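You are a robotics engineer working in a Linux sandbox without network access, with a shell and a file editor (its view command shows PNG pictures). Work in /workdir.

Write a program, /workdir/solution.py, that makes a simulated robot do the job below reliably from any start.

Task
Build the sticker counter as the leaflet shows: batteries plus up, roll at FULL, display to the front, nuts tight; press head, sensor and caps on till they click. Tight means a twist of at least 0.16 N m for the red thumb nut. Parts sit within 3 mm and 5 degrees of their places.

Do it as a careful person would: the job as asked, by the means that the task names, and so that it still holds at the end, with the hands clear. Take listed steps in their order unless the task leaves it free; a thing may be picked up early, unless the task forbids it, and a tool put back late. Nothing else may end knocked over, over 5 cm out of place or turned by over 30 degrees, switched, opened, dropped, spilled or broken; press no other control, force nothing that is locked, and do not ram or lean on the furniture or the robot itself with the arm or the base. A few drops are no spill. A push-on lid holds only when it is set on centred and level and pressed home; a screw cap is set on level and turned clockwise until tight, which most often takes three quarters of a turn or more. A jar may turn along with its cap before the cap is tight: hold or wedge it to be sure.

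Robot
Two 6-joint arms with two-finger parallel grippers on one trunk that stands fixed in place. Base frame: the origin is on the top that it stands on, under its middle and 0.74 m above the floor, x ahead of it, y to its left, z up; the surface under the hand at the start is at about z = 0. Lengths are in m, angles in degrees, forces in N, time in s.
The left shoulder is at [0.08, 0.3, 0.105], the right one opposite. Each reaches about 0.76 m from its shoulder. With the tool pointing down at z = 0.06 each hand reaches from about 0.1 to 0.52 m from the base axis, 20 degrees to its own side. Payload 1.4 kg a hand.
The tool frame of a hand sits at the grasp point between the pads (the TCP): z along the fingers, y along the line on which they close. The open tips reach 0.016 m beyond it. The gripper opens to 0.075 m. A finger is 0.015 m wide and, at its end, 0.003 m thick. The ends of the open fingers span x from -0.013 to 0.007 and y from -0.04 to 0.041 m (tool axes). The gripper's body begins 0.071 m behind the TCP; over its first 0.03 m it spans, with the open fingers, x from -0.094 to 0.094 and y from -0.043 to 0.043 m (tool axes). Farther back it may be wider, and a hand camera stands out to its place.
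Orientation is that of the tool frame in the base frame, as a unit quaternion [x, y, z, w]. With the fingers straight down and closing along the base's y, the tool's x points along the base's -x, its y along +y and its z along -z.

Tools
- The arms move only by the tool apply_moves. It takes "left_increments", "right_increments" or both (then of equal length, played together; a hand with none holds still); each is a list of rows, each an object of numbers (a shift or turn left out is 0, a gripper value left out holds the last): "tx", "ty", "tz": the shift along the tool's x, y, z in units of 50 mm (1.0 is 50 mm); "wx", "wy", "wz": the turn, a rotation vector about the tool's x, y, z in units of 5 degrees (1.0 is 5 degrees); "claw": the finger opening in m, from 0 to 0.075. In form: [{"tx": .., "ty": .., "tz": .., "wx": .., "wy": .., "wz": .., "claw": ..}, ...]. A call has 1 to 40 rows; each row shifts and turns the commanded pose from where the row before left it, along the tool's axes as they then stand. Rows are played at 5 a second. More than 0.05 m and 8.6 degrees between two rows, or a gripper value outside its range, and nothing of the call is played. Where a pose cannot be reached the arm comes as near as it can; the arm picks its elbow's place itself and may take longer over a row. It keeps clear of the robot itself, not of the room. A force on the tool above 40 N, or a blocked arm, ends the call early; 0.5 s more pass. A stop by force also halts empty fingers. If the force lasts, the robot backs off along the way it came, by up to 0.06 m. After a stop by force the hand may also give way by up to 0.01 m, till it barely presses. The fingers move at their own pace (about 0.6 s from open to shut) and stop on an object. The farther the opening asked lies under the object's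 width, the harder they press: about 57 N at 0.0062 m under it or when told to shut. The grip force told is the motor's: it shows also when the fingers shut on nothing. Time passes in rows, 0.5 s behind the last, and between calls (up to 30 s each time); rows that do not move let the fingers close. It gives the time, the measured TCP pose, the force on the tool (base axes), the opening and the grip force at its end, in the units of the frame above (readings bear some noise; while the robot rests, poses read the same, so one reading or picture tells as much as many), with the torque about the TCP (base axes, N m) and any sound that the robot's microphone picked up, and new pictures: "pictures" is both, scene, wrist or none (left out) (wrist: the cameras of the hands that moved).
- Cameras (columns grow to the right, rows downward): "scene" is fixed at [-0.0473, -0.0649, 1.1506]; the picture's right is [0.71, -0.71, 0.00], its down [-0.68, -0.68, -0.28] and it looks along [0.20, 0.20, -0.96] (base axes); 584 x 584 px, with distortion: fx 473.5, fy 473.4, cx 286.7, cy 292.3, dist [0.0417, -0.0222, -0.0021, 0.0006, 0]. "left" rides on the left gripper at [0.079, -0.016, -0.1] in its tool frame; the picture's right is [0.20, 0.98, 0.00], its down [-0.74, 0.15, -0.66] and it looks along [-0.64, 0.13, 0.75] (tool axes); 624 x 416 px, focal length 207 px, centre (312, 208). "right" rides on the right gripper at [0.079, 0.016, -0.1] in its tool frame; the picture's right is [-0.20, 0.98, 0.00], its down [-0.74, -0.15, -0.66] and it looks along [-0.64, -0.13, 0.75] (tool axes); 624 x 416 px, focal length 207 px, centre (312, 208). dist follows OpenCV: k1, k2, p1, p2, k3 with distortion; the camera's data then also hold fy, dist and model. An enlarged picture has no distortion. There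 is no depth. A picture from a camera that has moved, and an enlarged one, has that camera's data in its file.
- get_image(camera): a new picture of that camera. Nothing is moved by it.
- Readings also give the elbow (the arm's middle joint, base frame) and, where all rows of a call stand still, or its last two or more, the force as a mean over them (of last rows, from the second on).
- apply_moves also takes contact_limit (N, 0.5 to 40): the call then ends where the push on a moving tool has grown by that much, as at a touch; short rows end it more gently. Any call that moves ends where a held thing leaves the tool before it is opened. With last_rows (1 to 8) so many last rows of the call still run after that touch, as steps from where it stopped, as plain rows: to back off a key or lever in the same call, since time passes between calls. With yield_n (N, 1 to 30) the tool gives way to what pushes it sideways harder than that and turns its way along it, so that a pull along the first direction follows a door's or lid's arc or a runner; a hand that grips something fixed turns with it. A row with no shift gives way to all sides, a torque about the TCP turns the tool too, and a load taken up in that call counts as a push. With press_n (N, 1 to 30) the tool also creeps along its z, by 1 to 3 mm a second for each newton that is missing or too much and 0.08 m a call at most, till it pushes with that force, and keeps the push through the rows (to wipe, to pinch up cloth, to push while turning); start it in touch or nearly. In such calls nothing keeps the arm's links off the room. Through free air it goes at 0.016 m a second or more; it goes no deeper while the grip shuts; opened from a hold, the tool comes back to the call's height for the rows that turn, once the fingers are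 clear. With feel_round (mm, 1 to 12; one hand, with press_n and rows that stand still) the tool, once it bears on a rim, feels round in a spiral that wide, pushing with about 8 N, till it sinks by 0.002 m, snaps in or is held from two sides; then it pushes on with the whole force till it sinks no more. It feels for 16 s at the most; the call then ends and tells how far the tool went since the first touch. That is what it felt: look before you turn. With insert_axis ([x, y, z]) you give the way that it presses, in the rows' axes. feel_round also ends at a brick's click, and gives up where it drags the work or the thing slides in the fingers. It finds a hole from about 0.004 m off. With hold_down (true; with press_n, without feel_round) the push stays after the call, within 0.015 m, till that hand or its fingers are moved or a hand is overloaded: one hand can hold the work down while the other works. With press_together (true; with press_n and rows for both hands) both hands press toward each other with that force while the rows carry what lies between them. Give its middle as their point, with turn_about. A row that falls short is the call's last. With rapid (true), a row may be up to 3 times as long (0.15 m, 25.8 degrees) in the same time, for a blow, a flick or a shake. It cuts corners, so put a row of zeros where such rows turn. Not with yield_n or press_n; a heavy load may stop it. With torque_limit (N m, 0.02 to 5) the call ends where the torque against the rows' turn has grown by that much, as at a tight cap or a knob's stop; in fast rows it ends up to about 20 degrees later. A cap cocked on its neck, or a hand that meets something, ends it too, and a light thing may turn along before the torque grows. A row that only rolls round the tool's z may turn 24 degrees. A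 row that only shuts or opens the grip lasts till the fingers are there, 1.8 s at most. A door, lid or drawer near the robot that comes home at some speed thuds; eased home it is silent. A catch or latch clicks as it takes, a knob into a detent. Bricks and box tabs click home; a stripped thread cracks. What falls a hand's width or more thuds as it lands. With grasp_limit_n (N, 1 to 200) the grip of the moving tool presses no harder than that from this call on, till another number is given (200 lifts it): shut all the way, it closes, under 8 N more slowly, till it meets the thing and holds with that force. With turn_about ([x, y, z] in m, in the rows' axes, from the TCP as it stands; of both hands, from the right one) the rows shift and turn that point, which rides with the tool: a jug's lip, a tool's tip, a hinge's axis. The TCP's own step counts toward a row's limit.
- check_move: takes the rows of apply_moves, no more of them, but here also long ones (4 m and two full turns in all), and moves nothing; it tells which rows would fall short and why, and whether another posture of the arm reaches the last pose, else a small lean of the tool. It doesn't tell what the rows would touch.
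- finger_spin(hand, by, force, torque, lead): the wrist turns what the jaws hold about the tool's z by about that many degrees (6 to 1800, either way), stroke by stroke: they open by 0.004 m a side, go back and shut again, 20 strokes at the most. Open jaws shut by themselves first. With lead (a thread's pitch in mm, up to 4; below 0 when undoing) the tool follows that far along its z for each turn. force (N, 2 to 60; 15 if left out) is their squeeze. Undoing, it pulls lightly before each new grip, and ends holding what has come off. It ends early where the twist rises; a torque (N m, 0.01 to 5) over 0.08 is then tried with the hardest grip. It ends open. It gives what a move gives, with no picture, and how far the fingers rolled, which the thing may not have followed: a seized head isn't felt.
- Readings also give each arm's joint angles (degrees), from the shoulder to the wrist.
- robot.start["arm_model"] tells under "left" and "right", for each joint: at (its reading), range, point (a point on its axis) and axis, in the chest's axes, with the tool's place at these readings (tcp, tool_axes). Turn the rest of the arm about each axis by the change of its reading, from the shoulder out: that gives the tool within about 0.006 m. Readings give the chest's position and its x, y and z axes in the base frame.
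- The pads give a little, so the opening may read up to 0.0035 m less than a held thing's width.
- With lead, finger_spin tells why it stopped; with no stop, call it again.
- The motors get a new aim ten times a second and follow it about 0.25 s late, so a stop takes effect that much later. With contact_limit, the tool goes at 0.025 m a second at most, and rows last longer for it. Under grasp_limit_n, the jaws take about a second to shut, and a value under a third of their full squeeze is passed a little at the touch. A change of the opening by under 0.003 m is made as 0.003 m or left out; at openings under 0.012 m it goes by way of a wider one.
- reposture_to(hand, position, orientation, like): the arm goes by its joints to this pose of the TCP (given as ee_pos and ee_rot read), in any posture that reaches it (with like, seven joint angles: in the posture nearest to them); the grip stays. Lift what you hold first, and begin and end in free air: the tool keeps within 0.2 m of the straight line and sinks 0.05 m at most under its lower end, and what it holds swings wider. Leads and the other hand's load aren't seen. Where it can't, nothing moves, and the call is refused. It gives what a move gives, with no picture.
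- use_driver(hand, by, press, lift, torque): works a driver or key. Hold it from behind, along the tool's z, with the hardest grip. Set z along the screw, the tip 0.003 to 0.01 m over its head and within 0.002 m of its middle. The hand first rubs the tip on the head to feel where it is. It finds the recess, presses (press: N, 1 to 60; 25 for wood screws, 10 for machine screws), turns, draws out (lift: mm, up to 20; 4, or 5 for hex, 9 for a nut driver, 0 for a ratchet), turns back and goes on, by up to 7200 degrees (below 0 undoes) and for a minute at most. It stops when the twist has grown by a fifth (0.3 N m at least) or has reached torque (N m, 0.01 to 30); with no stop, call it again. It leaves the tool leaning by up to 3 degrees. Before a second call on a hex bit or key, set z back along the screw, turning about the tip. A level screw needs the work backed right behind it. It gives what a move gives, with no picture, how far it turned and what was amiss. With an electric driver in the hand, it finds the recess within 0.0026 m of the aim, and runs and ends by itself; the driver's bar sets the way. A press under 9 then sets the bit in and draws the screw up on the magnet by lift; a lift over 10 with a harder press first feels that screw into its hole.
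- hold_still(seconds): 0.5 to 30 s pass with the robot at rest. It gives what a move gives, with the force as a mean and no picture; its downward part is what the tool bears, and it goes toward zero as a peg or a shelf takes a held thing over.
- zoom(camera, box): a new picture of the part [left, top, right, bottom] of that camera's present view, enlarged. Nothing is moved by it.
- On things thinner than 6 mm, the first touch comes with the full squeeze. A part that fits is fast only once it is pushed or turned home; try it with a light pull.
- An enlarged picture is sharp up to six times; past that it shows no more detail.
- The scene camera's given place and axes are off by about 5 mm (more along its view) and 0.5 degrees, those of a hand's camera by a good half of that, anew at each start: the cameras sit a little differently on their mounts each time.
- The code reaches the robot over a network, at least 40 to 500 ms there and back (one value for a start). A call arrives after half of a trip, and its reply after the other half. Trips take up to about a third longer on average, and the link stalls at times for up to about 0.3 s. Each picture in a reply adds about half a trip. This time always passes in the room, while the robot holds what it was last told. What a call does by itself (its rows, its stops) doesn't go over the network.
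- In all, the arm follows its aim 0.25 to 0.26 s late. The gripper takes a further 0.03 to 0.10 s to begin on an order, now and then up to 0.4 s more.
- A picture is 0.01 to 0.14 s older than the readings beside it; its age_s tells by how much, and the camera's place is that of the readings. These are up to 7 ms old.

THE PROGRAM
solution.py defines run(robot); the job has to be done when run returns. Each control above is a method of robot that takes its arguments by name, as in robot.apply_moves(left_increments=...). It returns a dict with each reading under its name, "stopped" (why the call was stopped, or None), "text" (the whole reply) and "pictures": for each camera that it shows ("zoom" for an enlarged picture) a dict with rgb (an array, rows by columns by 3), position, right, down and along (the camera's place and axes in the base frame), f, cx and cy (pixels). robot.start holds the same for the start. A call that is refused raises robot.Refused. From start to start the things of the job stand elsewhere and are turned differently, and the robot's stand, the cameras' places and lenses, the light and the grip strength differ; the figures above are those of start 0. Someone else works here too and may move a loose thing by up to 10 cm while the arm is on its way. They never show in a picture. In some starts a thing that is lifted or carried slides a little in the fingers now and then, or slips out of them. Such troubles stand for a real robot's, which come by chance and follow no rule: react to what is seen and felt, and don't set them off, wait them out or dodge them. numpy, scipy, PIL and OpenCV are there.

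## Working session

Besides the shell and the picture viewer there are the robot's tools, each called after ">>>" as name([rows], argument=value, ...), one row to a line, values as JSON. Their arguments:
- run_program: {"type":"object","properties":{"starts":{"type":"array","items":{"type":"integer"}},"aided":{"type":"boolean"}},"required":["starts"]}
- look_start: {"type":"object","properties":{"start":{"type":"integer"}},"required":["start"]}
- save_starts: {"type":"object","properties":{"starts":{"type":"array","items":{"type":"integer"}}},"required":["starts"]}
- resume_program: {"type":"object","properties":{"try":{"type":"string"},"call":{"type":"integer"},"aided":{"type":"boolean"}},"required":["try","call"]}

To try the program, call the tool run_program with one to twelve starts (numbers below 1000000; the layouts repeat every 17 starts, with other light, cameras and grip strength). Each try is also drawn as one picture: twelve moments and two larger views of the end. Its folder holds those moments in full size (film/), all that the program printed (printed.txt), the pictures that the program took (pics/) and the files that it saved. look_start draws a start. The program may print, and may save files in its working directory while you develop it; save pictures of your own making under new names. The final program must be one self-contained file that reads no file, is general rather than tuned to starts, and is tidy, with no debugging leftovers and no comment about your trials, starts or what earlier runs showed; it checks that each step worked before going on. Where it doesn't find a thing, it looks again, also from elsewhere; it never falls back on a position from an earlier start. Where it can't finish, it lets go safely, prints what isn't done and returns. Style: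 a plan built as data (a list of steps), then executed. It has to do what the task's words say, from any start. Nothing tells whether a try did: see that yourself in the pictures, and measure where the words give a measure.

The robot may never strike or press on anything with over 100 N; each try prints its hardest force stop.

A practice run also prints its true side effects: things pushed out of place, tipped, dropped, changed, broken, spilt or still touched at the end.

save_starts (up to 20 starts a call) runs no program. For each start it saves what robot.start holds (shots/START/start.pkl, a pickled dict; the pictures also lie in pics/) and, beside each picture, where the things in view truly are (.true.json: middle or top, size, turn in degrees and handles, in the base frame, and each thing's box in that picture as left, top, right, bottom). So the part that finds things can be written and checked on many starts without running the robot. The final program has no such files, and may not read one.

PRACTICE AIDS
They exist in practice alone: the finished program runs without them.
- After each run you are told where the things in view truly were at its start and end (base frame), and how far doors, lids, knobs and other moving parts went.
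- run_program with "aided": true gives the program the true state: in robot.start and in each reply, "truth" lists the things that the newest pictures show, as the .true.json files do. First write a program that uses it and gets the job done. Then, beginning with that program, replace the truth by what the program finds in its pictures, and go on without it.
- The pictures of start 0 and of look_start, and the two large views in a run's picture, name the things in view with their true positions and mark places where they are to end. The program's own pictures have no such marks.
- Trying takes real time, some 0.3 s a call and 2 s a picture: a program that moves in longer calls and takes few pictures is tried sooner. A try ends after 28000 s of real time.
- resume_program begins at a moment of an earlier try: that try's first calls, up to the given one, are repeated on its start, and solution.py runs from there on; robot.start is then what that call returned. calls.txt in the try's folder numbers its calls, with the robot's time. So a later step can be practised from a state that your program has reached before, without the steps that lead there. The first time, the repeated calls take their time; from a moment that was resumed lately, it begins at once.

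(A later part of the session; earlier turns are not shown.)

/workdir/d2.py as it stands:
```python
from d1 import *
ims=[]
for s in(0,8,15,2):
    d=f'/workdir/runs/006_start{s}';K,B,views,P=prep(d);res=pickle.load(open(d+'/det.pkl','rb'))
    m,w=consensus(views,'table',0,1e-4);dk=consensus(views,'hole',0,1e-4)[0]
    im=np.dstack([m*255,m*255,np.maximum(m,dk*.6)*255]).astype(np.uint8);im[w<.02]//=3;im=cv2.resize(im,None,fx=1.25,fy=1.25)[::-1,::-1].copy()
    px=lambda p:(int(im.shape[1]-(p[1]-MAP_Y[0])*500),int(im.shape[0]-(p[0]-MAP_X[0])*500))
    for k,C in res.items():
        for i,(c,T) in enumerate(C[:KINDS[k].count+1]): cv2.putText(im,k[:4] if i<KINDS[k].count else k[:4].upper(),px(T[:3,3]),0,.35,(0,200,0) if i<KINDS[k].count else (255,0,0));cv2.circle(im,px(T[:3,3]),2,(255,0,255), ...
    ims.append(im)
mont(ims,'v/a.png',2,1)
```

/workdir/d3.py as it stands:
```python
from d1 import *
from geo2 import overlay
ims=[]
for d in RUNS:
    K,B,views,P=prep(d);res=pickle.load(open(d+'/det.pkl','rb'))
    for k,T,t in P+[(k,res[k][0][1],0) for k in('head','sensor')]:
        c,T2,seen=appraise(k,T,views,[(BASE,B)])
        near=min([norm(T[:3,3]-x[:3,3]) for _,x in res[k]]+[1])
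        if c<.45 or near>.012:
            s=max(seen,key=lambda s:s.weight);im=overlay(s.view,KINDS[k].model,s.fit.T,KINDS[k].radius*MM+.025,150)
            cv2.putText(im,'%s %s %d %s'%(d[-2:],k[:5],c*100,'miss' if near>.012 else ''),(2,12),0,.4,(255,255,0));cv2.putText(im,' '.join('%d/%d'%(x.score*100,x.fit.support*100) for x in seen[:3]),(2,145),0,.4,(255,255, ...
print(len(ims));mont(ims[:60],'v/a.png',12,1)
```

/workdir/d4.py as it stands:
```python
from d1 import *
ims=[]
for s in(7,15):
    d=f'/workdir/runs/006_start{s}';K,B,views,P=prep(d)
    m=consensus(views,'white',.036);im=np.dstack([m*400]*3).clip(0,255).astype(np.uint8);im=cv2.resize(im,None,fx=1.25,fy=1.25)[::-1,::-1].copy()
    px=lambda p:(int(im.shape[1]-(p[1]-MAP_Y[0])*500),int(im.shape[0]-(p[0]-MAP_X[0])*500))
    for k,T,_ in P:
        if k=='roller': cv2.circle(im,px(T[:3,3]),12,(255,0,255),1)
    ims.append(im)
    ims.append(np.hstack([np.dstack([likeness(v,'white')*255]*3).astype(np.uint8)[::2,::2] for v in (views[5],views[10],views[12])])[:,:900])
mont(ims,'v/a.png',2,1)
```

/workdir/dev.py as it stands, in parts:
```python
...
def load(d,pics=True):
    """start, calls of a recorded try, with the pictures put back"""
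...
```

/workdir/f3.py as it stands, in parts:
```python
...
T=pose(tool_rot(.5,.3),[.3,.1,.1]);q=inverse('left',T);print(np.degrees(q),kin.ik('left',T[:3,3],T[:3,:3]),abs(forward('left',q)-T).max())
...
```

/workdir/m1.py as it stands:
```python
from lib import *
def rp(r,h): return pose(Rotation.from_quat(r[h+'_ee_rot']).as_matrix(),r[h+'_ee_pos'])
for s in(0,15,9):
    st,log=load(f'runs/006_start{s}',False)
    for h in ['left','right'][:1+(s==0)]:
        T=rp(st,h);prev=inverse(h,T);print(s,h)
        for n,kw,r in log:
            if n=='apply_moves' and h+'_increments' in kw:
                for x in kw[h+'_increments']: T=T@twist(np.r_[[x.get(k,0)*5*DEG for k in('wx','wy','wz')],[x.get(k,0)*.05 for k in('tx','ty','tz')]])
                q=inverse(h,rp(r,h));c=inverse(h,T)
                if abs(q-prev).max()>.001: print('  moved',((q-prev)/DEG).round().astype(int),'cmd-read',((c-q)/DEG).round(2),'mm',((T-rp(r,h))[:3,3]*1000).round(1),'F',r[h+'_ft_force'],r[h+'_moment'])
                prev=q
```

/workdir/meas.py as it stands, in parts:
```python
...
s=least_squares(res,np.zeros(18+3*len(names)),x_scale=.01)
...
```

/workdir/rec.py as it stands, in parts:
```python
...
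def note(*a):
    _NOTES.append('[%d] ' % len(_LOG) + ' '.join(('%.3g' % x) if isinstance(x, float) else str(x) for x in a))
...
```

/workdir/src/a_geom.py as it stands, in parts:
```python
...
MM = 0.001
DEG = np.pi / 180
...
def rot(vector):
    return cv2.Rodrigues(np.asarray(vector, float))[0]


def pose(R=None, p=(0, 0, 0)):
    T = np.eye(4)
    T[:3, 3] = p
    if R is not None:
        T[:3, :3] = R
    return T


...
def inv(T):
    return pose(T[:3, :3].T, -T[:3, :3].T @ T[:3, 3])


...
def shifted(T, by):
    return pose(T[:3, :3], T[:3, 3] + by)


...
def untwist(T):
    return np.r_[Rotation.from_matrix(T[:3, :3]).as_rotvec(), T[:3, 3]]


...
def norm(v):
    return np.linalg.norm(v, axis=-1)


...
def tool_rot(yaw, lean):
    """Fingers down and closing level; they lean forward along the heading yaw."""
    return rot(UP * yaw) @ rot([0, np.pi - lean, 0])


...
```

```bash
cd /workdir; cat src/f_detect.py; cat c1.py d1.py lib.py dev.py rec.py ds.py solution.py
```

```text
# ---------------------------------------------------------------- finding things by colour

# Ranges of log red/green, log blue/green and log green, each less that of the table.
COLOURS = {
    "table": ((-0.025, 0.03), (-0.04, 0.02), (-0.5, 0.3)),
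    "orange": ((0.4, 0.8), (-1.1, -0.3), (-1.0, -0.1)),
    "brown": ((0.13, 0.27), (-0.38, -0.14), (-1.2, -0.1)),
    "red": ((0.5, 1.2), (-0.15, 0.1), (-1.5, -0.5)),
    "gold": ((0.05, 0.4), (-1.3, -0.35), (-1.1, 0.5)),
    "yellow": ((0.05, 0.22), (-2.2, -0.45), (-1.1, 0.3)),
    "green": ((-0.9, -0.2), (-0.45, -0.12), (-1.3, -0.3)),
    "blue": ((-0.7, -0.25), (0.3, 0.8), (-1.3, -0.2)),
    "clear": ((-0.13, -0.06), (0.07, 0.14), (-0.45, 0.05)),
    "cream": ((-0.03, 0.02), (-0.16, -0.075), (-0.15, 0.4)),
    "print": ((-0.9, -0.12), (-0.3, 0.2), (-0.9, -0.1)),
    "white": ((-0.15, -0.015), (0.045, 0.2), (0.12, 0.7)),
    "shade": ((-0.06, 0.02), (-0.05, 0.09), (-0.6, 0.3)),
    "grey": ((-0.08, -0.02), (0.085, 0.16), (-0.45, 0.25)),
    "side": ((-0.07, 0.02), (-0.03, 0.15), (-0.85, 0.0)),
    "display": ((-0.14, -0.03), (-0.35, -0.08), (-1.0, 0.0)),
    "black": ((-0.1, 0.06), (-0.05, 0.2), (-2.5, -0.8)),
    "hole": ((-3, 3), (-3, 3), (-4, -0.85)),
    "bore": ((-0.15, 0.1), (-0.1, 0.15), (-4, -0.1)),
}
SHARES = {"print": 0.3, "hole": 0.7, "bore": 0.6, "white": 0.85, "gold": 0.85}
KEY_COLOURS = {"battery": ("green", 17), "sensor": ("yellow", 27), "head": ("grey", 62), "bush": ("gold", 8),
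               "platter": ("orange", 2), "roll": ("cream", 34), "core": ("brown", 25), "flange": ("blue", 10),
               "nut": ("red", 8), "roller": ("white", 36), "cap": ("black", 7)}
CELL = 2.5 * MM
MAP_X, MAP_Y = np.arange(-0.06, 0.8, CELL), np.arange(-0.9, 0.9, CELL)


def table_colour(view, base):
    """The log colour of the table in a view, or None if it shows too little of it."""
    X = grid(np.arange(0.05, 0.52, 0.012), np.arange(-0.44, 0.45, 0.012), [0.0])
    X = X[view.shows(X, [(BASE, base)])]
    return np.median(np.log(view.sample(view.project(X)[None])[0] + 4), 0) if len(X) > 40 else None


def in_range(log, stuff, softness=1.0):
    tones = np.dstack([log[..., 0] - log[..., 1], log[..., 2] - log[..., 1], log[..., 1]])
    low, high = np.array(COLOURS[stuff], np.float32).T
    nearest = tones.clip(low, high)
    excess = (tones - nearest) / (softness * (0.2 * abs(nearest) + np.float32([0.012, 0.012, 0.05])).clip(None, 0.15))
    return np.exp(-(excess**2).sum(2))


def likeness(view, stuff):
    """A picture of how much (0 to 1) each pixel looks like the stuff, in the light that the table shows near it."""
    if "log" not in view.memo:
        log = np.log(cv2.GaussianBlur(view.rgb, (0, 0), 0.6) + 4) - view.white.astype(np.float32)
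        coarse, light = cv2.resize(log, None, fx=0.125, fy=0.125, interpolation=cv2.INTER_AREA), 0
        for softness in (1.5, 1.0):
            table = in_range(coarse - light, "table", softness)[..., None]
            sums = cv2.GaussianBlur(np.dstack([coarse * table, table]), (0, 0), 0.018 * view.f)
            light = sums[..., :3] / (sums[..., 3:] + 0.05)
        view.memo["log"] = log - cv2.resize(light, tuple(view.size))
    if stuff not in view.memo:
        view.memo[stuff] = in_range(view.memo["log"], stuff)
    return view.memo[stuff]


def slopes(view):
    """The gradients of the three log colours."""
    if "slopes" not in view.memo:
        blur = max(1, view.f / 400)
        log = cv2.GaussianBlur(np.log(view.rgb + 20), (0, 0), blur) * blur / 8
        view.memo["slopes"] = np.stack([cv2.Sobel(log, -1, 1, 0), cv2.Sobel(log, -1, 0, 1)], -1).reshape(*log.shape[:2], 6)
    return view.memo["slopes"]


def hand_free(view):
    """A picture that is 1 where no screen is in the way."""
    if "free" not in view.memo:
        uv = grid(np.arange(0.0, view.size[0], 4), np.arange(0.0, view.size[1], 4)) + 1.5
        free = view.shows(put(view.T, np.c_[(uv - view.middle) / view.f, np.ones(len(uv))] * 0.3))
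        free = cv2.erode(free.reshape(-1, (view.size[1] + 3) // 4).T.astype(np.float32), np.ones((3, 3)))
        view.memo["free"] = cv2.resize(free, tuple(view.size), interpolation=cv2.INTER_NEAREST)
    return view.memo["free"]


def level_maps(view, stuff, z):
    """The likeness of stuff on the level z of the map, and the weight of this view there."""
    C = inv(view.T)[:3] @ [[0, CELL, MAP_X[0]], [CELL, 0, MAP_Y[0]], [0, 0, z], [0, 0, 1]]
    H = np.array([[view.f, 0, view.middle[0]], [0, view.f, view.middle[1]], [0, 0, 1]]) @ C
    like, free = (cv2.warpPerspective(image, H, (len(MAP_Y), len(MAP_X)), flags=cv2.WARP_INVERSE_MAP | cv2.INTER_LINEAR)
                  for image in (likeness(view, stuff), hand_free(view)))
    ahead = C[2, 0] * np.arange(len(MAP_Y)) + C[2, 1] * np.arange(len(MAP_X))[:, None] + C[2, 2] > 0.02
    steep = 1 + ((MAP_X[:, None] - view.T[0, 3]) ** 2 + (MAP_Y - view.T[1, 3]) ** 2) / 0.25**2
    return like, (free * ahead / steep**2).astype(np.float32)


def consensus(views, stuff, z):
    maps = [level_maps(view, stuff, z) for view in views]
    return sum(like * weight for like, weight in maps) / (sum(weight for _, weight in maps) + 0.01)


def disc(radius):
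    n = 2 * int(radius / CELL) + 1
    return cv2.getStructuringElement(cv2.MORPH_ELLIPSE, (n, n))


def cell_of(X):
    index = np.round((np.asarray(X)[..., :2] - [MAP_X[0], MAP_Y[0]]) / CELL).astype(int)
    return index[..., 0].clip(0, len(MAP_X) - 1), index[..., 1].clip(0, len(MAP_Y) - 1)


def bare_table(views):
    """Maps of where the table was seen bare, and of how well each place was seen."""
    maps = [level_maps(view, "table", 0) for view in views]
    seen = np.max([weight for _, weight in maps], 0)
    bare = np.max([cv2.blur(like, (3, 3)) * (weight > 0.25 * seen) for like, weight in maps], 0)
    return (bare > 0.6) & (consensus(views, "table", 0) > 0.3 * seen / (seen + 0.01)), seen


def fixtures(bare):
    """A map of what is broad and long: walls, the leaflet, racks and the like."""
    _, labels, boxes, _ = cv2.connectedComponentsWithStats(cv2.morphologyEx(np.uint8(~bare), cv2.MORPH_OPEN, disc(0.016)))
    return (labels > 0) & (boxes[:, 2:4].max(1) * CELL > 0.15)[labels]


def match(kind, T, shifts, view, others=()):
    """How well (0 to 1) a view shows the colours of a part at T moved by each shift; and how much of it shows."""
    model, eye = KINDS[kind].model, put(inv(T), view.T[:3, 3])
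    probes, total = [], 0
    for piece in model:
        X = piece.skin(eye, max(1.8, KINDS[kind].radius / 6) * MM)
        X = put(T, X[~hidden(model, eye, X)])
        probes.append((piece.stuff, X[view.shows(X, others)]))
        total += len(X)
    shown = sum(len(X) for _, X in probes) / total
    line = outline(model, T, view, 4, others)
    rim = view.on_level(line.uv + line.normal * max(2.5, 3 * MM * view.f / norm(eye)), T[2, 3])
    rim = rim[~hidden(model, eye, put(inv(T), rim)) & view.shows(rim, others)]
    scores = [np.ones(len(shifts)) * (shown > 0)]
    for stuff, X in probes + [("rim", rim)]:
        if len(X) > 2:
            like = view.sample(view.project(X + shifts[:, None]), likeness(view, KEY_COLOURS[kind][0] if stuff == "rim" else stuff)).mean(1)
            scores.append(np.minimum((1 - like if stuff == "rim" else like) / SHARES.get(stuff, 0.95), 1))
    if len(line.X) > 2:
        slope = view.sample(view.project(put(T, line.X) + shifts[:, None]), slopes(view)).reshape(len(shifts), -1, 3, 2)
        scores.append(0.25 + 0.75 * np.tanh(norm((slope * line.normal[:, None]).sum(-1)) / 0.06).mean(1))
    return np.prod(scores, 0) ** 0.5, shown


Seen = namedtuple("Seen", "score weight fit view")


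def square(span, step):
    ticks = np.linspace(-span, span, 2 * int(span / step) + 1)
    return grid(ticks, ticks, [0.0])


def observe(kind, T, view, span, others=()):
    """Looks in one view for a part that stands within span of T."""
    shifts = square(span, max(1.2 * MM, span / 12))
    colour, shown = match(kind, T, shifts, view, others)
    T = shifted(T, shifts[(colour - 0.02 * norm(shifts) / span).argmax()])
    prior = spread([0.4, 0.4, 6 if kind in BOXES else 0.01], [3, 3, 1.5])
    fit = fit_edges(KINDS[kind].model, T, [view], prior, (3, 2, 1) if view.f > 300 else (1, 1), others, spacing=3)
    pixels = view.f * MM / norm(T[:3, 3] - view.T[:3, 3])
    return Seen(colour.max() * min(1, fit.support / 0.65), shown * min(pixels, 3) ** 2, fit, view)


def best_yaw(kind, T, views, span, others=()):
    """The pose near T at which the colours of a box fit the views best."""
    shifts, best = square(span, 2.5 * MM), (-1, T)
    for yaw in np.arange(0, 180, 10) * DEG:
        turned = T @ upright(0, 0, 0, yaw)
        score = sum(np.multiply(*match(kind, turned, shifts, view, others)) for view in views)
        best = max(best, (score.max(), shifted(turned, shifts[score.argmax()])), key=lambda b: b[0])
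    return best[1]


def appraise(kind, T, views, others=(), span=0.008):
    """The score (0 to 1) of a part near T over the best views, its pose and the single results."""
    middle = put(T, [[0, 0, 0.6 * KINDS[kind].height * MM]])
    views = sorted((v for v in views if v.shows(middle, others)[0]), key=lambda v: norm(middle[0] - v.T[:3, 3]) / v.f)[:5]
    if kind in BOXES and views:
        T = best_yaw(kind, T, views[:3], 2 * span, others)
    seen = [observe(kind, T, view, max(span, 0.3 * KINDS[kind].radius * MM), others) for view in views]
    weights = np.array([s.weight * s.score for s in seen]) + 1e-9
    if seen:
        T = seen[weights.argmax()].fit.T
        T = upright(*(weights**2 @ [s.fit.T[:2, 3] for s in seen] / (weights**2).sum()), 0, heading(T))
    return weights.sum() / (sum(s.weight for s in seen) + 0.03), T, seen


def peaks(kind, views, chance, count):
    """The places on the map where the views agree most on the key colour of this kind."""
    stuff, z = KEY_COLOURS[kind]
    radius = KINDS[kind].radius * MM
    votes = consensus(views, stuff, z * MM)
    votes = cv2.GaussianBlur(votes, (0, 0), 0.6 * min(radius, 0.03) / CELL) - cv2.GaussianBlur(votes, (0, 0), 2 * radius / CELL)
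    votes *= chance
    for _ in range(count):
        i, j = np.unravel_index(votes.argmax(), votes.shape)
        if votes[i, j] < 0.01:
            return
        yield upright(MAP_X[i], MAP_Y[j])
        cv2.circle(votes, (int(j), int(i)), int((1.5 * radius + 0.008) / CELL), 0, -1)

from lib import *
import time,sys
class Th: pass
def survey(d):
    st,log=load(d);K={};views=[];w={}
    for h in SIDE:
        K[h]=Kinematics(h,inv(pose(Rotation.from_quat(st[h+'_ee_rot']).as_matrix(),st[h+'_ee_pos']))@View(st['pictures'][h]).T)
    for n,kw,r in log:
        if n=='apply_moves':
            for h in SIDE: w[h]=r.get(h+'_width',w.get(h))
        if n=='zoom' and kw['box'][0]==225 and w[kw['camera']]>.07: q=fit_mount(K[kw['camera']],View(r['pictures']['zoom']),w[kw['camera']])
        elif n in('get_image','zoom') and kw['camera']!='scene' and kw.get('box',[0])[0]!=225:
            h=kw['camera'];v=View(list(r['pictures'].values())[0]);v.side=h;v.memo['file']=list(r['pictures'].values())[0]['file'];v.screens=[(hand_screen(w[h]),inv(K[h].mount))];v.T=K[h].camera(v)
            if n=='get_image': views.append([v])
            else: views[-1].append(v)
    return st,K,views
def calib(d):
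    t=time.time();st,K,views=survey(d);s=int(d.split('start')[1]);tb=[x for x in truth(s) if 'base' in x['name']][0]
    B=guess_base([v[0] for v in views]+[View(st['pictures']['scene'])]);e0=(B[:2,3]-tb['centre'][:2])*1000,wrap(heading(B)/DEG-tb['yaw'],180)
    near=[v for v in views if len(outline(BASE,B,v[0]).X)>60]
    F=[[search_base(v[0],B@upright(0,0,0,a)) for v in near] for a in(0,np.pi)]
    sc=[sum(f.support*f.count for f in G) for G in F];k=int(np.argmax(sc));th=Th();th.T=B@upright(0,0,0,k*np.pi)
    S=[sighting(K[v[0].side],v[0],th,f,spread(.1,.2)) for v,f in zip(near,F[k]) if f.support>.5]
    m=adjust(S,8)
    for rep in range(2):
        S=[];sup=[]
        for vs in views:
            for v in vs: v.T=K[v.side].camera(v)
            f=fit_edges(BASE,th.T,vs[:1],spread(2,10),(8,4,2));f=fit_edges(BASE,f.T,vs,spread(2,10),(2,1))
            if f.count>120 and f.support>.5: S.append(sighting(K[vs[0].side],vs[0],th,f,spread(.1,.2)));sup.append(f.support)
        m=adjust(S,6)
    for vs in views:
        for v in vs: v.T=K[v.side].camera(v)
    print(s,'guess',e0[0].round(),round(e0[1]),'flip %.2f'%(min(sc)/max(sc)),'final',(th.T[:2,3]-tb['centre'][:2])*1000,'%.1f'%wrap(heading(th.T)/DEG-tb['yaw'],360),'chi',''.join(x.kinematics.side[0] for x in S),m.round().astype(int),'%.0fs'%(time.time()-t))
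    return st,K,views,th,S
if __name__=='__main__':
    for d in sorted(glob.glob('runs/006_*')):
        st,K,views,th,S=calib(d)
        pickle.dump((K,th.T,[[(v.side,v.T,v.memo.get('file')) for v in vs] for vs in views]),open(d+'/cal.pkl','wb'))
from ds import *
import time,sys
def prep(d,full=True):
    K,B,views,P=dataset(d)
    if full: views=[v for v in views if v.f<300]
    for h in SIDE:
        V=[v for v in views if v.side==h];W=[table_colour(v,B) for v in V];w=np.median([x for x in W if x is not None],0)
        for v,x in zip(V,W): v.white=w if x is None else w+np.clip(x[1]-w[1],-.3,.3)
    return K,B,views,P
def detect(B,views):
    bare,seen=bare_table(views);big=cv2.dilate(np.uint8(fixtures(bare)),disc(.008))>0
    X=grid(MAP_X,MAP_Y,[.01]).reshape(*bare.shape,3);ok=(np.min([norm(X[...,:2]-shoulder(h)[:2]) for h in SIDE],0)<.66)&(BASE[0].distance(put(inv(B),X))>.004)&(X[...,0]>0)
    others=[(BASE,B)];res={}
    for k in['platter','flange','roll','head','sensor','nut','battery','core','bush','cap','roller']:
        small=KINDS[k].radius<25
        C=sorted([appraise(k,T,views,others) for T in peaks(k,views,ok*np.where(big&small,.3,1),3*KINDS[k].count+2)],key=lambda c:-c[0]);C=[c for i,c in enumerate(C) if all(norm(c[1][:3,3]-e[1][:3,3])>.02 for e in C[:i])];res[k]=[c[:2] for c in C]
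        for c,T,_ in C[:KINDS[k].count]:
            if c>.4: others.append((KINDS[k].model,T));ok&=np.min([p.distance(put(inv(T),X*[1,1,.1])) for p in KINDS[k].model],0)>.005
    return res
if __name__=='__main__':
  for d in RUNS[int(sys.argv[1])::2]:
    t=time.time();K,B,views,P=prep(d,len(sys.argv)<3);s='%s: '%d[-3:];res=detect(B,views)
    for k,C in res.items():
        n=KINDS[k].count;tr=[T for kk,T,_ in P if kk==k];e=lambda T:min(norm(T[:3,3]-x[:3,3]) for x in tr)*1000 if tr else 99
        s+=k[:4]+' '+','.join('%d%s'%(c*100,('' if e(T)<4 else '(%d)'%e(T) if e(T)<15 else '?' if len(tr)>=n else '')) for c,T in C[:n])+'|'+','.join('%d%s'%(c*100,'!!' if e(T)<12 else '') for c,T in C[n:n+1])+' '
    print(s,'%.0fs'%(time.time()-t),flush=True);pickle.dump(res,open(d+'/det.pkl','wb'))
# loads the parts in src/ into one namespace for offline work
import glob as _g
from dev import *
def note(*a): print(*[('%.3g' % x) if isinstance(x, float) else x for x in a])
for _f in sorted(_g.glob('/workdir/src/[a-y]_*.py')): exec(compile(open(_f).read(),_f,'exec'))
from mont import mont
def draw(view,model,T,sc=1,col=(255,0,0),im=None,px=4,others=()):
    im=cv2.resize(view.rgb.astype(np.uint8),None,fx=sc,fy=sc,interpolation=cv2.INTER_CUBIC) if im is None else im
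    for u in outline(model,T,view,px,others).uv: cv2.circle(im,tuple(np.round(((u+.5)*sc-.5)*16).astype(int)),10,col,-1,cv2.LINE_AA,4)
    return im
import pickle,glob,os,json,numpy as np,cv2
np.set_printoptions(precision=2,suppress=True,linewidth=200)
def rd(f): return cv2.imread(f)[...,::-1].copy()
def load(d,pics=True):
    """start, calls of a recorded try, with the pictures put back"""
    start,log=pickle.load(open(d+'/rec.pkl','rb'))
    files=sorted(glob.glob(d+'/pics/*.png'),key=lambda f:int(os.path.basename(f).split('_')[0]))
    first=[f for f in files if os.path.basename(f).startswith('000')];files=[f for f in files if f not in first]
    for c,p in start.get('pictures',{}).items():
        if os.path.exists(f'{d}/pics/000_{c}.png'): p['file']=f'{d}/pics/000_{c}.png';p['rgb']=rd(p['file'])
    n=sum(len(r.get('pictures',{})) for _,_,r in log if isinstance(r,dict));files=files[len(files)-n:] if n else []
    for name,kw,r in log:
        if isinstance(r,dict):
            for c,p in r.get('pictures',{}).items():
                f=next(f for f in files if f.endswith(c+'.png'));files.remove(f);p['file']=f
                if pics: p['rgb']=rd(f)
    return start,log
class Replay:
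    class Refused(Exception): pass
    class End(BaseException): pass
    def __init__(s,d,stop=None): s.start,s.log=load(d,False);s.i=0;s.stop=stop or len(s.log)
    def __getattr__(s,name):
        def call(**kw):
            if s.i>=s.stop: raise s.End()
            n,k,r=s.log[s.i];s.i+=1
            if n!=name: raise s.End(f'call {s.i}: {n} recorded, {name} asked')
            if isinstance(r,str): raise s.Refused(r)
            r=dict(r);r['pictures']={c:dict(p,rgb=rd(p['file'])) for c,p in r.get('pictures',{}).items()}
            return r
        return call
def truth(s):
    a={}
    for c in ['scene','left','right']:
        for x in json.load(open(f'/workdir/shots/{s%17}/pics/000_{c}.true.json'))['things']: a[(x['name'],tuple(x['centre']))]=x
    return list(a.values())

# ---- development recorder ----
import pickle as _pk, traceback as _tb
np.set_printoptions(precision=2, suppress=True, linewidth=200)
_LOG = []
_NOTES = []
def _strip(r):
    r = dict(r)
    if 'pictures' in r:
        r['pictures'] = {c: {k: v for k, v in p.items() if k != 'rgb'} for c, p in r['pictures'].items()}
    return r
def note(*a):
    _NOTES.append('[%d] ' % len(_LOG) + ' '.join(('%.3g' % x) if isinstance(x, float) else str(x) for x in a))
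class _Rec:
    def __init__(s, robot):
        s._r = robot; s.start = robot.start; s.Refused = robot.Refused
    def __getattr__(s, name):
        def call(**kw):
            try:
                r = getattr(s._r, name)(**kw)
            except s._r.Refused as e:
                _LOG.append((name, kw, 'REFUSED ' + str(e))); note('REFUSED', name, e); raise
            _LOG.append((name, kw, _strip(r)))
            return r
        return call
_run = run
def run(robot):
    try:
        _run(_Rec(robot))
    except Exception:
        note(_tb.format_exc()); print('CRASH', _tb.format_exc()[-300:])
    finally:
        _pk.dump((_strip(robot.start), _LOG), open('rec.pkl', 'wb'))
        open('notes.txt', 'w').write('\n'.join(_NOTES) + '\n')
from lib import *
KIND={'brass thrust bush':'bush','orange reel platter':'platter','clear top flange':'flange','full sticker roll':'roll','empty card core':'core','white guide roller':'roller','green battery':'battery','red thumb nut':'nut'}
def kind(n): return KIND.get(n,'cap' if 'cap' in n else n)
def dataset(d):
    K,B,V=pickle.load(open(d+'/cal.pkl','rb'));views=[]
    for vs in V:
        for h,T,f in vs:
            p=json.load(open(f[:-3]+'json'));p['rgb']=rd(f);v=View(p);v.T=T;v.side=h;v.file=f;v.screens=[(hand_screen(0),inv(K[h].mount))];views.append(v)
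    s=int(d.split('start')[1])
    return K,B,views,[(kind(t['name']),upright(*t['centre'][:2],0,t['yaw']*DEG),t) for t in truth(s) if 'base' not in t['name']]
def crop(v,X,r,out=200):
    c=v.project(np.array([X]))[0];k=r*v.f/put(inv(v.T),X)[2]*2/out
    return cv2.warpAffine(v.rgb,np.array([[k,0,c[0]-k*out/2],[0,k,c[1]-k*out/2]]),(out,out),flags=cv2.WARP_INVERSE_MAP|cv2.INTER_CUBIC).clip(0,255).astype(np.uint8),k,c
RUNS=sorted(glob.glob('/workdir/runs/006_*'))
if __name__=='__main__':
    ims={}
    for d in RUNS:
        K,B,views,P=dataset(d)
        for k,T,t in P:
            X=np.array(t['centre']);c=[(put(inv(v.T),X)[2]/v.f,i) for i,v in enumerate(views) if v.shows(X+np.array([[0,0,0],[.02,0,0],[-.02,0,0],[0,.02,0],[0,-.02,0]])).all()]
            if c: ims.setdefault(k,[]).append((min(c)[0],crop(views[min(c)[1]],X,.62*max(t['size'])+.004)[0]))
    print({k:len(v) for k,v in ims.items()},{t['name'] for s in range(17) for t in truth(s)})
    mont([sorted(v,key=lambda a:a[0])[min(i*2,len(v)-1)][1] for i in range(4) for k,v in ims.items()],'v/a.png',len(ims),1)
import numpy as np
from scipy.spatial.transform import Rotation as Rot
SIDE={'left':1,'right':-1}
def rot(v): return Rot.from_rotvec(v).as_matrix()
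def tool_rot(yaw,lean):
    """yaw: heading of the hand (deg), lean: fingers lean forward (deg)"""
    return rot([0,0,np.radians(yaw)])@rot([0,np.radians(180-lean),0])
def ik(hand,p,R):
    w=p-0.1663*R[:,2]-0.044*R[:,0]-np.array([0.06,0.3*SIDE[hand],0.105])
    q1=np.arctan2(w[1],w[0])
    A=rot([0,0,-q1])@R
    z=A[:,2]
    q5=np.arcsin(np.clip(z[1],-1,1));phi=np.arctan2(-z[2],z[0])
    r=np.hypot(w[0],w[1])-0.02-0.074*np.cos(phi);h=w[2]+0.074*np.sin(phi)
    d=np.hypot(r,h);L1,L2=0.264,np.hypot(.245,.06)
    if d>L1+L2-1e-4 or d<0.03: return None
    q2=np.arctan2(r,h)-np.arccos((L1*L1+d*d-L2*L2)/(2*L1*d))
    q3=np.pi-np.arccos((L1*L1+L2*L2-d*d)/(2*L1*L2))+np.arctan2(.06,.245)
    q4=phi+np.pi/2-q2-q3
    B=(rot([0,phi,0])@rot([0,0,q5])@rot([0,np.pi/2,0])).T@A
    q6=np.arctan2(B[1,0],B[0,0])
    return np.degrees([q1,q2,q3,q4,q5,q6])
LO=np.array([-148,-88,2,-88,-88,-118]);HI=np.array([148,118,175,88,88,118])
import pickle
np.set_printoptions(precision=4,suppress=True,linewidth=170)
class X:
    def __init__(s,robot):
        s.r=robot; s.last=dict(robot.start); s.cmd={h:s.pose(h) for h in SIDE}; s.log=[]
    def pose(s,h): return np.array(s.last[h+'_ee_pos']),Rot.from_quat(s.last[h+'_ee_rot']).as_matrix()
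    def go(s,h,p,R=None,step=0.03,claw=None,still=0,tag='',**kw):
        p0,R0=s.cmd[h]; R=R0 if R is None else R; p=np.array(p,float)
        w=Rot.from_matrix(R0.T@R).as_rotvec()
        n=max(1,int(np.ceil(max(np.linalg.norm(p-p0)/step,np.degrees(np.linalg.norm(w))/8))))
        rows=[];Rk=R0
        for k in range(n):
            t=Rk.T@(p-p0)/n/0.05; a=np.degrees(w)/n/5
            rows.append(dict(tx=t[0],ty=t[1],tz=t[2],wx=a[0],wy=a[1],wz=a[2])); Rk=Rk@rot(w/n)
        rows=[{k:float(v) for k,v in r.items()} for r in rows]+[{'tx':0.0} for _ in range(still)]
        if claw is not None: rows[0]['claw']=claw
        r=s.r.apply_moves(**{h+'_increments':rows},**kw)
        s.last.update(r); s.cmd[h]=(p,R)
        pm,Rm=s.pose(h)
        note(tag,h,'t',r['t'],'cmd',p,'err mm',np.round((pm-p)*1000,1),'deg',np.round(np.degrees(Rot.from_matrix(Rm@R.T).as_rotvec()),2),'F',r[h+'_ft_force'],'w',r[h+'_width'],r['stopped'])
        return r
    def snap(s,cam,box=None,tag=''):
        r=s.r.zoom(camera=cam,box=box) if box else s.r.get_image(camera=cam)
        p=list(r['pictures'].values())[0]
        s.log.append(dict(tag=tag,cam=cam,box=box,pic=p,read={k:v for k,v in s.last.items() if k not in('pictures','truth')}))
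        return r
    def save(s): pickle.dump(s.log,open('log.pkl','wb'))
LOOKS=[(.26,.30,.16,75,0),(.30,.30,.155,20,0),(.40,.29,.16,15,15),(.38,.17,.155,-15,15),(.27,.24,.16,-35,0),(.26,.07,.16,-55,8),(.22,.20,.16,-95,0)]
def run(robot):
    x=X(robot)
    for h in SIDE:
        k=SIDE[h]
        p,R=x.cmd[h]; x.go(h,p*[1,1,0]+[0,0,.145],R@rot([0,-.1,0]))
        x.go(h,[.26,.3*k,.16],tool_rot(0,0))
    for h in SIDE:
        k=SIDE[h]
        for i,(a,b,z,yaw,lean) in enumerate(LOOKS):
            x.go(h,[a,b*k,z],tool_rot(yaw*k,lean),still=1,step=.04,claw=0.0 if i else .075)
            if i==0:
                for w in (.075,.04,.015,0.0):
                    x.go(h,x.cmd[h][0],claw=w,still=3)
                    robot.zoom(camera=h,box=[225,150,399,266])
            robot.get_image(camera=h)
            robot.zoom(camera=h,box=[0,0,360,240]);robot.zoom(camera=h,box=[264,0,624,240])
        x.go(h,[.22,.3*k,.16],tool_rot(0,0))
    robot.get_image(camera='scene')

# ---- development recorder ----
import pickle as _pk, traceback as _tb
np.set_printoptions(precision=2, suppress=True, linewidth=200)
_LOG = []
_NOTES = []
def _strip(r):
    r = dict(r)
    if 'pictures' in r:
        r['pictures'] = {c: {k: v for k, v in p.items() if k != 'rgb'} for c, p in r['pictures'].items()}
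    return r
def note(*a):
    _NOTES.append('[%d] ' % len(_LOG) + ' '.join(('%.3g' % x) if isinstance(x, float) else str(x) for x in a))
class _Rec:
    def __init__(s, robot):
        s._r = robot; s.start = robot.start; s.Refused = robot.Refused
    def __getattr__(s, name):
        def call(**kw):
            try:
                r = getattr(s._r, name)(**kw)
            except s._r.Refused as e:
                _LOG.append((name, kw, 'REFUSED ' + str(e))); note('REFUSED', name, e); raise
            _LOG.append((name, kw, _strip(r)))
            return r
        return call
_run = run
def run(robot):
    try:
        _run(_Rec(robot))
    except Exception:
        note(_tb.format_exc()); print('CRASH', _tb.format_exc()[-300:])
    finally:
        _pk.dump((_strip(robot.start), _LOG), open('rec.pkl', 'wb'))
        open('notes.txt', 'w').write('\n'.join(_NOTES) + '\n')
```

View /workdir/start0/pics/000_scene.png

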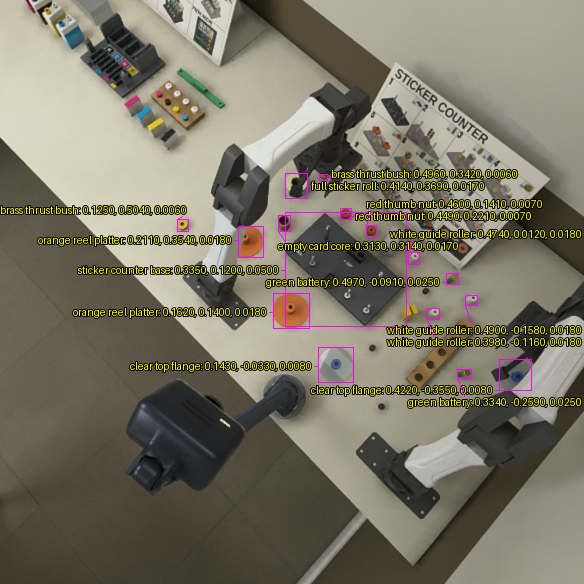

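```bash
cd /workdir; rm t1.pkl; cat c3.py mont.py geo2.py; ls v; cat runs/006_start0/calls.txt | head -12; python3 -c "
from lib import *
st,log=load('runs/006_start0',False)
print(st.keys()); print(log[0][2]['text']); print(log[0][2].keys())
"; df -h /workdir
```

```text
from c1 import *
def top(views,z=0,cell=.001,x=(-.1,.7),y=(-.7,.65)):
    xs=np.arange(*x,cell);ys=np.arange(*y,cell);X=grid(xs,ys,[z]);best=np.zeros(len(X));im=np.zeros((len(X),3))
    for v in views:
        if 'mask' not in v.memo:
            uv=grid(np.arange(0,624,2.),np.arange(0,416,2.));P=put(v.T,np.c_[(uv-v.middle)/v.f,np.ones(len(uv))]*.5);v.memo['mask']=v.shows(P).reshape(312,208).T
        Xc=put(inv(v.T),X);uv=v.pixels(Xc);ok=v.inside(uv)&(Xc[:,2]>.02);iu=(uv[ok]/2).astype(int);ok[ok]=v.memo['mask'][iu[:,1],iu[:,0]]
        w=ok*(v.T[2,3]/norm(X-v.T[:3,3]));c=v.sample(uv.reshape(len(xs),len(ys),2)).reshape(-1,3);u=w>best;im[u]=c[u];best[u]=w[u]
    return im.reshape(len(xs),len(ys),3).astype(np.uint8)
if __name__=='__main__':
    ims=[]
    for s in(15,8):
        st,K,views,th,S=calib(f'runs/006_start{s}');im=top([v[0] for v in views],x=(-.1,.6),y=(-.45,.45))
        P=lambda x,y:(int((y+.45)*1000),int((x+.1)*1000))
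        for p in[(0,0),(.06,.3),(.06,-.3)]: cv2.drawMarker(im,P(*p),(255,0,0),0,40)
        for t in truth(s): cv2.drawMarker(im,P(*t['centre'][:2]),(0,0,255),0,10)
        ims.append(im[::-1,::-1].copy())
    mont(ims,'v/a.png',2,1)
import sys
from PIL import Image, ImageDraw
def mont(files,out,cols=2,scale=1.0,label=False):
    ims=[Image.open(f).convert('RGB') if isinstance(f,str) else Image.fromarray(f) for f in files]
    if scale!=1: ims=[i.resize((int(i.width*scale),int(i.height*scale)),Image.LANCZOS) for i in ims]
    w=max(i.width for i in ims);h=max(i.height for i in ims)
    rows=(len(ims)+cols-1)//cols
    M=Image.new('RGB',(w*cols,h*rows))
    for k,i in enumerate(ims):
        if label and isinstance(files[k],str): ImageDraw.Draw(i).text((2,2),files[k].split('/')[-1],fill=(255,255,0))
        M.paste(i,((k%cols)*w,(k//cols)*h))
    M.save(out)
if __name__=='__main__':
    mont(sys.argv[4:],sys.argv[1],int(sys.argv[2]),float(sys.argv[3]),True)
from ds import *
def pts(piece,eye,step): 
    e=[x[0] for x in piece.edges(eye,step)];return np.concatenate(e) if e else np.zeros((0,3))
def refine(make,g,cases,keys,prior,rounds=5,reaches=(3,2),sd=2.):
    g=dict(g)
    for rnd in range(rounds):
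        M=make(g);Ms=[make({**g,k:g[k]+.01}) for k in keys];H=np.eye(len(keys))/sd**2;b=np.zeros(len(keys));rr=[];sup=[]
        for T0,v in cases:
            f=fit_edges(M,T0,[v],prior,reaches,spacing=3);T=f.T;L=outline(M,T,v,3)
            if len(L.X)<20 or f.support<.4: continue
            sup.append(f.support);off,wt=edge_candidates(v,M,L,4);sg=2. if rnd<rounds-2 else 1.;sh=wt*np.exp(-.5*(off/sg)**2);tot=sh.sum(1);r=(sh*off).sum(1)/(tot+1e-9);W=tot/(tot+.15)/1.5**2
            C=inv(v.T)@T;eye=inv(C)[:3,3];Xc=put(C,L.X);rate=np.c_[L.normal,-(L.normal*Xc[:,:2]).sum(1)/Xc[:,2]]@C[:3,:3]*v.f/Xc[:,2:];J=np.c_[np.cross(L.X,rate),rate]
            G=np.zeros((len(r),len(keys)))
            for k in set(L.piece):
                st=3*max(norm(M[k].centre-eye),.05)/v.f;A=pts(M[k],eye,st);sel=np.where(L.piece==k)[0];idx=norm(L.X[sel,None]-A[None]).argmin(1)
                for j,m in enumerate(Ms):
                    Bq=pts(m[k],eye,st)
                    if Bq.shape==A.shape: G[sel,j]=((Bq-A)[idx]*rate[sel]).sum(1)/.01
            A=J.T@(J*W[:,None])+prior;Bm=J.T@(G*W[:,None]);e=J.T@(W*r)-prior@untwist(inv(T0)@T)
            H+=G.T@(G*W[:,None])-Bm.T@np.linalg.solve(A,Bm);b+=G.T@(W*r)-Bm.T@np.linalg.solve(A,e);rr.append(np.sqrt((W*r*r).sum()/W.sum()))
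        for k,x in zip(keys,np.linalg.solve(H,b)*1.3): g[k]+=x
    print('n',len(rr),'rms %.2f sup %.2f'%(np.mean(rr),np.mean(sup)),' '.join('%s=%.2f(%.2f)'%(k,g[k],s) for k,s in zip(keys,np.sqrt(np.diag(np.linalg.inv(H))))))
    return g
def overlay(v,M,T,r,out=220):
    X=put(T,np.mean([p.centre for p in M],0));im,k,c=crop(v,X,r,out)
    for u in outline(M,T,v,3*k+1).uv: cv2.circle(im,tuple(np.round(((u-c)/k+out/2)*16).astype(int)),8,(255,0,255),-1,cv2.LINE_AA,4)
    return im
MAKE={
'bush':(lambda g:[Drum(g['r'],g['z0'],g['z1'],'brass',rims=(True,False)),Ring(g['rt'],12),Ring(g['b'],12)],dict(r=14,z0=.5,z1=11.3,rt=13.3,b=5.6),['r','z0','z1','rt','b']),
'platter':(lambda g:[Drum(g['R'],g['z0'],g['t'],'o'),Drum(g['r'],g['t'],g['z1'],'o'),Ring(g['rt'],36),Ring(g['b'],36)],dict(R=45,z0=0,t=3,r=12,z1=33,rt=10.5,b=5.6),['R','t','r','z1','rt','b']),
'flange':(lambda g:[Drum(g['R'],0,g['t'],'o',rims=(False,True)),Drum(g['r'],g['z0'],g['z1'],'o'),Ring(g['b'],15)],dict(R=42,t=3,r=12,z0=3,z1=15,b=5.6),['R','t','r','z0','z1','b']),
'roll':(lambda g:[Drum(g['r'],0,g['h'],'o'),Ring(g['c'],g['h']),Ring(g['b'],g['h'])],dict(r=29,h=34,c=16,b=13.5),['r','h','c','b']),
'core':(lambda g:[Drum(g['r'],0,g['h'],'o'),Ring(g['b'],g['h'])],dict(r=16,h=34,b=13.5),['r','h','b']),
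'roller':(lambda g:[Drum(g['r'],0,g['h'],'o'),Ring(g['b'],g['h'])],dict(r=9,h=36,b=3.5),['r','h','b']),
'battery':(lambda g:[Drum(g['r'],0,g['m'],'o'),Drum(g['r'],g['m'],g['h'],'o',rims=(False,True)),Ring(g['b'],50)],dict(r=7,m=35,h=48.5,b=2.7),['r','m','h','b']),
'nut':(lambda g:[Drum(g['r'],g['z0'],g['h'],'o'),Ring(g['c'],g['h2']),Ring(g['b'],g['h2'])],dict(r=13.5,z0=0,h=12,h2=13,c=7,b=4.5),['r','z0','h','h2','c','b']),
'cap':(lambda g:[Drum(g['r'],0,g['h'],'o')],dict(r=7.5,h=11.5),['r','h']),
}
if __name__=='__main__':
    cases={k:[] for k in MAKE}
    for d in RUNS:
        K,B,views,P=dataset(d)
        for k,T,t in P:
            X=np.array(t['centre']);c=[(norm(X-v.T[:3,3]),i) for i,v in enumerate(views) if v.f>300 and v.shows(X+np.array([[0,0,0],[.02,0,0],[-.02,0,0],[0,.02,0],[0,-.02,0]])).all()]
            cases[k]+=[(dd,T,views[i]) for dd,i in sorted(c)[:3]]
            cases[k]=sorted(cases[k],key=lambda a:a[0])[:24]
    ims=[]
    for k,(mk,g,keys) in MAKE.items():
        print(k,end=' ');C=[c[1:] for c in cases[k]];P=spread([.4,.4,.01],[2,2,.7]);g=refine(mk,g,C,keys,P,8,(4,2))
        ims.append([overlay(v,mk(g),fit_edges(mk(g),T,[v],P,(4,2)).T,{'platter':.055,'flange':.05,'roll':.045,'battery':.035,'core':.03,'roller':.028}.get(k,.022),200) for T,v in C[::5][:2]])
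    mont([im[i] for i in range(2) for im in ims],'v/a.png',9,1)
a.png
b.png
c.png
1 1.4 s apply_moves
2 3.0 s apply_moves
3 3.8 s apply_moves
4 5.5 s apply_moves
5 8.3 s apply_moves
6 9.8 s apply_moves
7 9.9 s zoom
8 11.6 s apply_moves
9 11.8 s zoom
10 13.5 s apply_moves
11 13.6 s zoom
12 15.3 s apply_moves
dict_keys(['stopped', 'text', 't', 'left_ee_pos', 'left_ee_rot', 'left_ft_force', 'left_moment', 'left_width', 'left_grip_force', 'left_joint angles', 'left_elbow', 'right_ee_pos', 'right_ee_rot', 'right_ft_force', 'right_moment', 'right_width', 'right_grip_force', 'right_joint angles', 'right_elbow', 'chest position', 'chest axes', 'pictures', 'arm_model'])
t: 1.4
left_ee_pos: [0.3967, 0.2975, 0.1444]
left_ee_rot: [-0.002, 0.999, -0.003, 0.049]
left_ft_force: [2.0, -0.6, 0.7]
left_moment: [-0.01, 0.02, 0.03]
left_width: 0.075
left_grip_force: 0.0
left_joint angles: [0.2, 19.3, 0.0, 76.8, 78.3, 89.7, 0.5]
left_elbow: [0.167, 0.3, 0.3538]
right_ee_pos: [0.3985, -0.2975, 0.1308]
right_ee_rot: [0.001, 1.0, 0.003, 0.001]
right_ft_force: [-0.1, 0.5, -1.8]
right_moment: [0.0, 0.0, 0.03]
right_width: 0.075
right_grip_force: 0.1
right_joint angles: [0.2, 24.8, 0.0, 72.9, 82.2, 89.7, 0.4]
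right_elbow: [0.191, -0.2988, 0.3451]
left joints allow a turn about the tool's z of: [120.0, -120.0]
chest position: [-0.0001, 0.0, 0.105]
chest axes: [[1.0, 0.0, 0.0], [0.0, 1.0, 0.0], [0.0, 0.0, 1.0]]
dict_keys(['stopped', 'text', 't', 'left_ee_pos', 'left_ee_rot', 'left_ft_force', 'left_moment', 'left_width', 'left_grip_force', 'left_joint angles', 'left_elbow', 'right_ee_pos', 'right_ee_rot', 'right_ft_force', 'right_moment', 'right_width', 'right_grip_force', 'right_joint angles', 'right_elbow', "left joints allow a turn about the tool's z of", 'chest position', 'chest axes', 'pictures'])
Filesystem      Size  Used Avail Use% Mounted on
/dev/vda        252G  2.0G   80G   3% /
```

```bash
cd /workdir; mkdir -p old; mv c2.* c4.py c5.py col1.* d2.py d3.py d4.py ds2.py e[1-4].py f1.* f2.py f3.py g.pkl geo.py geo3.py geo4.py kin0.py maps.py meas.py t[1-5].* vis0.py old/; cp solution.py old/survey_exp.py
cat > x1.py <<'EOF'
def rd(r,h): return pose(Rotation.from_quat(r[h+'_ee_rot']).as_matrix(),r[h+'_ee_pos'])
class X:
    def __init__(s,robot,h): s.r=robot;s.h=h;s.cmd=rd(robot.start,h)
    def go(s,T,step=.03,still=0,claw=None,tag='',**kw):
        d=T[:3,3]-s.cmd[:3,3];w=untwist(inv(s.cmd)@T)[:3];n=max(1,int(np.ceil(max(norm(d)/step,norm(w)/8/DEG))));rows=[];C=s.cmd
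        for k in range(n):
            t=C[:3,:3].T@d/n;rows.append(dict(zip(('tx','ty','tz','wx','wy','wz'),map(float,np.r_[t/.05,w/n/DEG/5]))));C=C@pose(rot(w/n),t)
        rows+=[{'tx':0.}]*still
        if claw is not None: rows[0]['claw']=claw
        r=s.r.apply_moves(**{s.h+'_increments':rows},**kw);s.cmd=C;s.read=rd(r,s.h)
        note(tag,'t',r['t'],'cmd',C[:3,3]*1000,'read',s.read[:3,3]*1000,'err',(s.read-C)[:3,3]*1000,Rotation.from_matrix(s.read[:3,:3]@C[:3,:3].T).as_rotvec()/DEG,'F',r[s.h+'_ft_force'],r['stopped'] or '')
        if kw: note('   ',[l for l in r['text'].split('\n') if not l.startswith(('left_','right_','chest','t:'))])
        return r
    def by(s,d,**kw): return s.go(shifted(s.cmd,np.array(d)*MM),**kw)
def run(robot):
    try: note(open('/workdir/m1.py').read()[:20])
    except Exception as e: note(e)
    x=X(robot,'left');x.go(pose(tool_rot(.5,0),(.3,.46,.13)),claw=0.);x.go(pose(tool_rot(.5,0),(.3,.46,.08)))
    for i in range(3): x.by([0,0,0],tag='rest')
    for ax in np.eye(3):
        for sg in(1,-1):
            for i in range(8): x.by(ax*sg*.5,tag='nudge')
    for i in range(3):
        x.by([0,0,-30],step=.005,tag='down');x.by([0,0,30],step=.005,tag='up')
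    x.by([0,0,-45],tag='down');x.by([0,0,-40],step=.002,contact_limit=4,tag='touch')
    x.by([0,0,0],tag='rest');x.by([0,0,0],tag='rest');x.by([0,0,20],tag='up20');x.cmd=x.read
    x.by([0,0,0],still=14,press_n=8,tag='press');x.by([0,0,0],tag='rest');x.by([0,0,20],tag='up20');x.cmd=x.read
    x.by([0,0,-40],step=.005,contact_limit=10,tag='touch');x.by([0,0,0],tag='rest');x.by([0,0,20],tag='up20');x.cmd=x.read
    x.by([0,0,-30],step=.005,tag='push');x.by([0,0,0],tag='rest');x.by([0,0,30],tag='up30')
EOF
cat src/a_geom.py x1.py rec.py > solution.py
```

```text
(no output)
```

>>> run_program(starts=[0])

```text
start 0: the program ran to its end; ended at 77 s after 73 calls; force stops 0; side effects: none; picture: runs/007_start0/film.png
truly, at the start (base frame, m): sticker counter base middle [0.335, 0.12, 0.05], turned -90.0 degrees; brass thrust bush middle [0.496, 0.342, 0.006], turned 122.0 degrees; orange reel platter middle [0.211, 0.354, 0.018], turned 152.0 degrees; clear top flange middle [0.143, -0.033, 0.008], turned -82.0 degrees; brass thrust bush middle [0.125, 0.504, 0.006], turned -61.0 degrees; orange reel platter middle [0.162, 0.14, 0.018], turned 57.0 degrees; clear top flange middle [0.422, -0.355, 0.008], turned 110.0 degrees; full sticker roll middle [0.414, 0.369, 0.017], turned 142.0 degrees; empty card core middle [0.313, 0.314, 0.017], turned -179.0 degrees; white guide roller middle [0.49, -0.158, 0.018], turned 141.0 degrees; white guide roller middle [0.398, -0.116, 0.018], turned 159.0 degrees; white guide roller middle [0.474, 0.012, 0.018], turned -135.0 degrees; green battery middle [0.334, -0.259, 0.025], turned -14.0 degrees; green battery middle [0.497, -0.091, 0.025], turned 116.0 degrees; red thumb nut middle [0.449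, 0.221, 0.007], turned -154.0 degrees; red thumb nut middle [0.46, 0.141, 0.007], turned 175.0 degrees
truly, at the end (base frame, m): sticker counter base middle [0.335, 0.12, 0.05], turned -90.0 degrees; brass thrust bush middle [0.496, 0.342, 0.006], turned 122.0 degrees; orange reel platter middle [0.211, 0.354, 0.018], turned 152.0 degrees; clear top flange middle [0.143, -0.033, 0.008], turned -82.0 degrees; brass thrust bush middle [0.125, 0.504, 0.006], turned -61.0 degrees; orange reel platter middle [0.162, 0.14, 0.018], turned 57.0 degrees; clear top flange middle [0.422, -0.355, 0.008], turned 110.0 degrees; full sticker roll middle [0.414, 0.369, 0.017], turned 142.0 degrees; empty card core middle [0.313, 0.314, 0.017], turned -179.0 degrees; white guide roller middle [0.49, -0.158, 0.018], turned 141.0 degrees; white guide roller middle [0.398, -0.116, 0.018], turned 159.0 degrees; white guide roller middle [0.474, 0.012, 0.018], turned -135.0 degrees; green battery middle [0.334, -0.259, 0.025], turned -14.0 degrees; green battery middle [0.497, -0.091, 0.025], turned 116.0 degrees; red thumb nut middle [0.449, 0.221, 0.007], turned -154.0 degrees; red thumb nut middle [0.46, 0.141, 0.007], turned 175.0 degrees
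```

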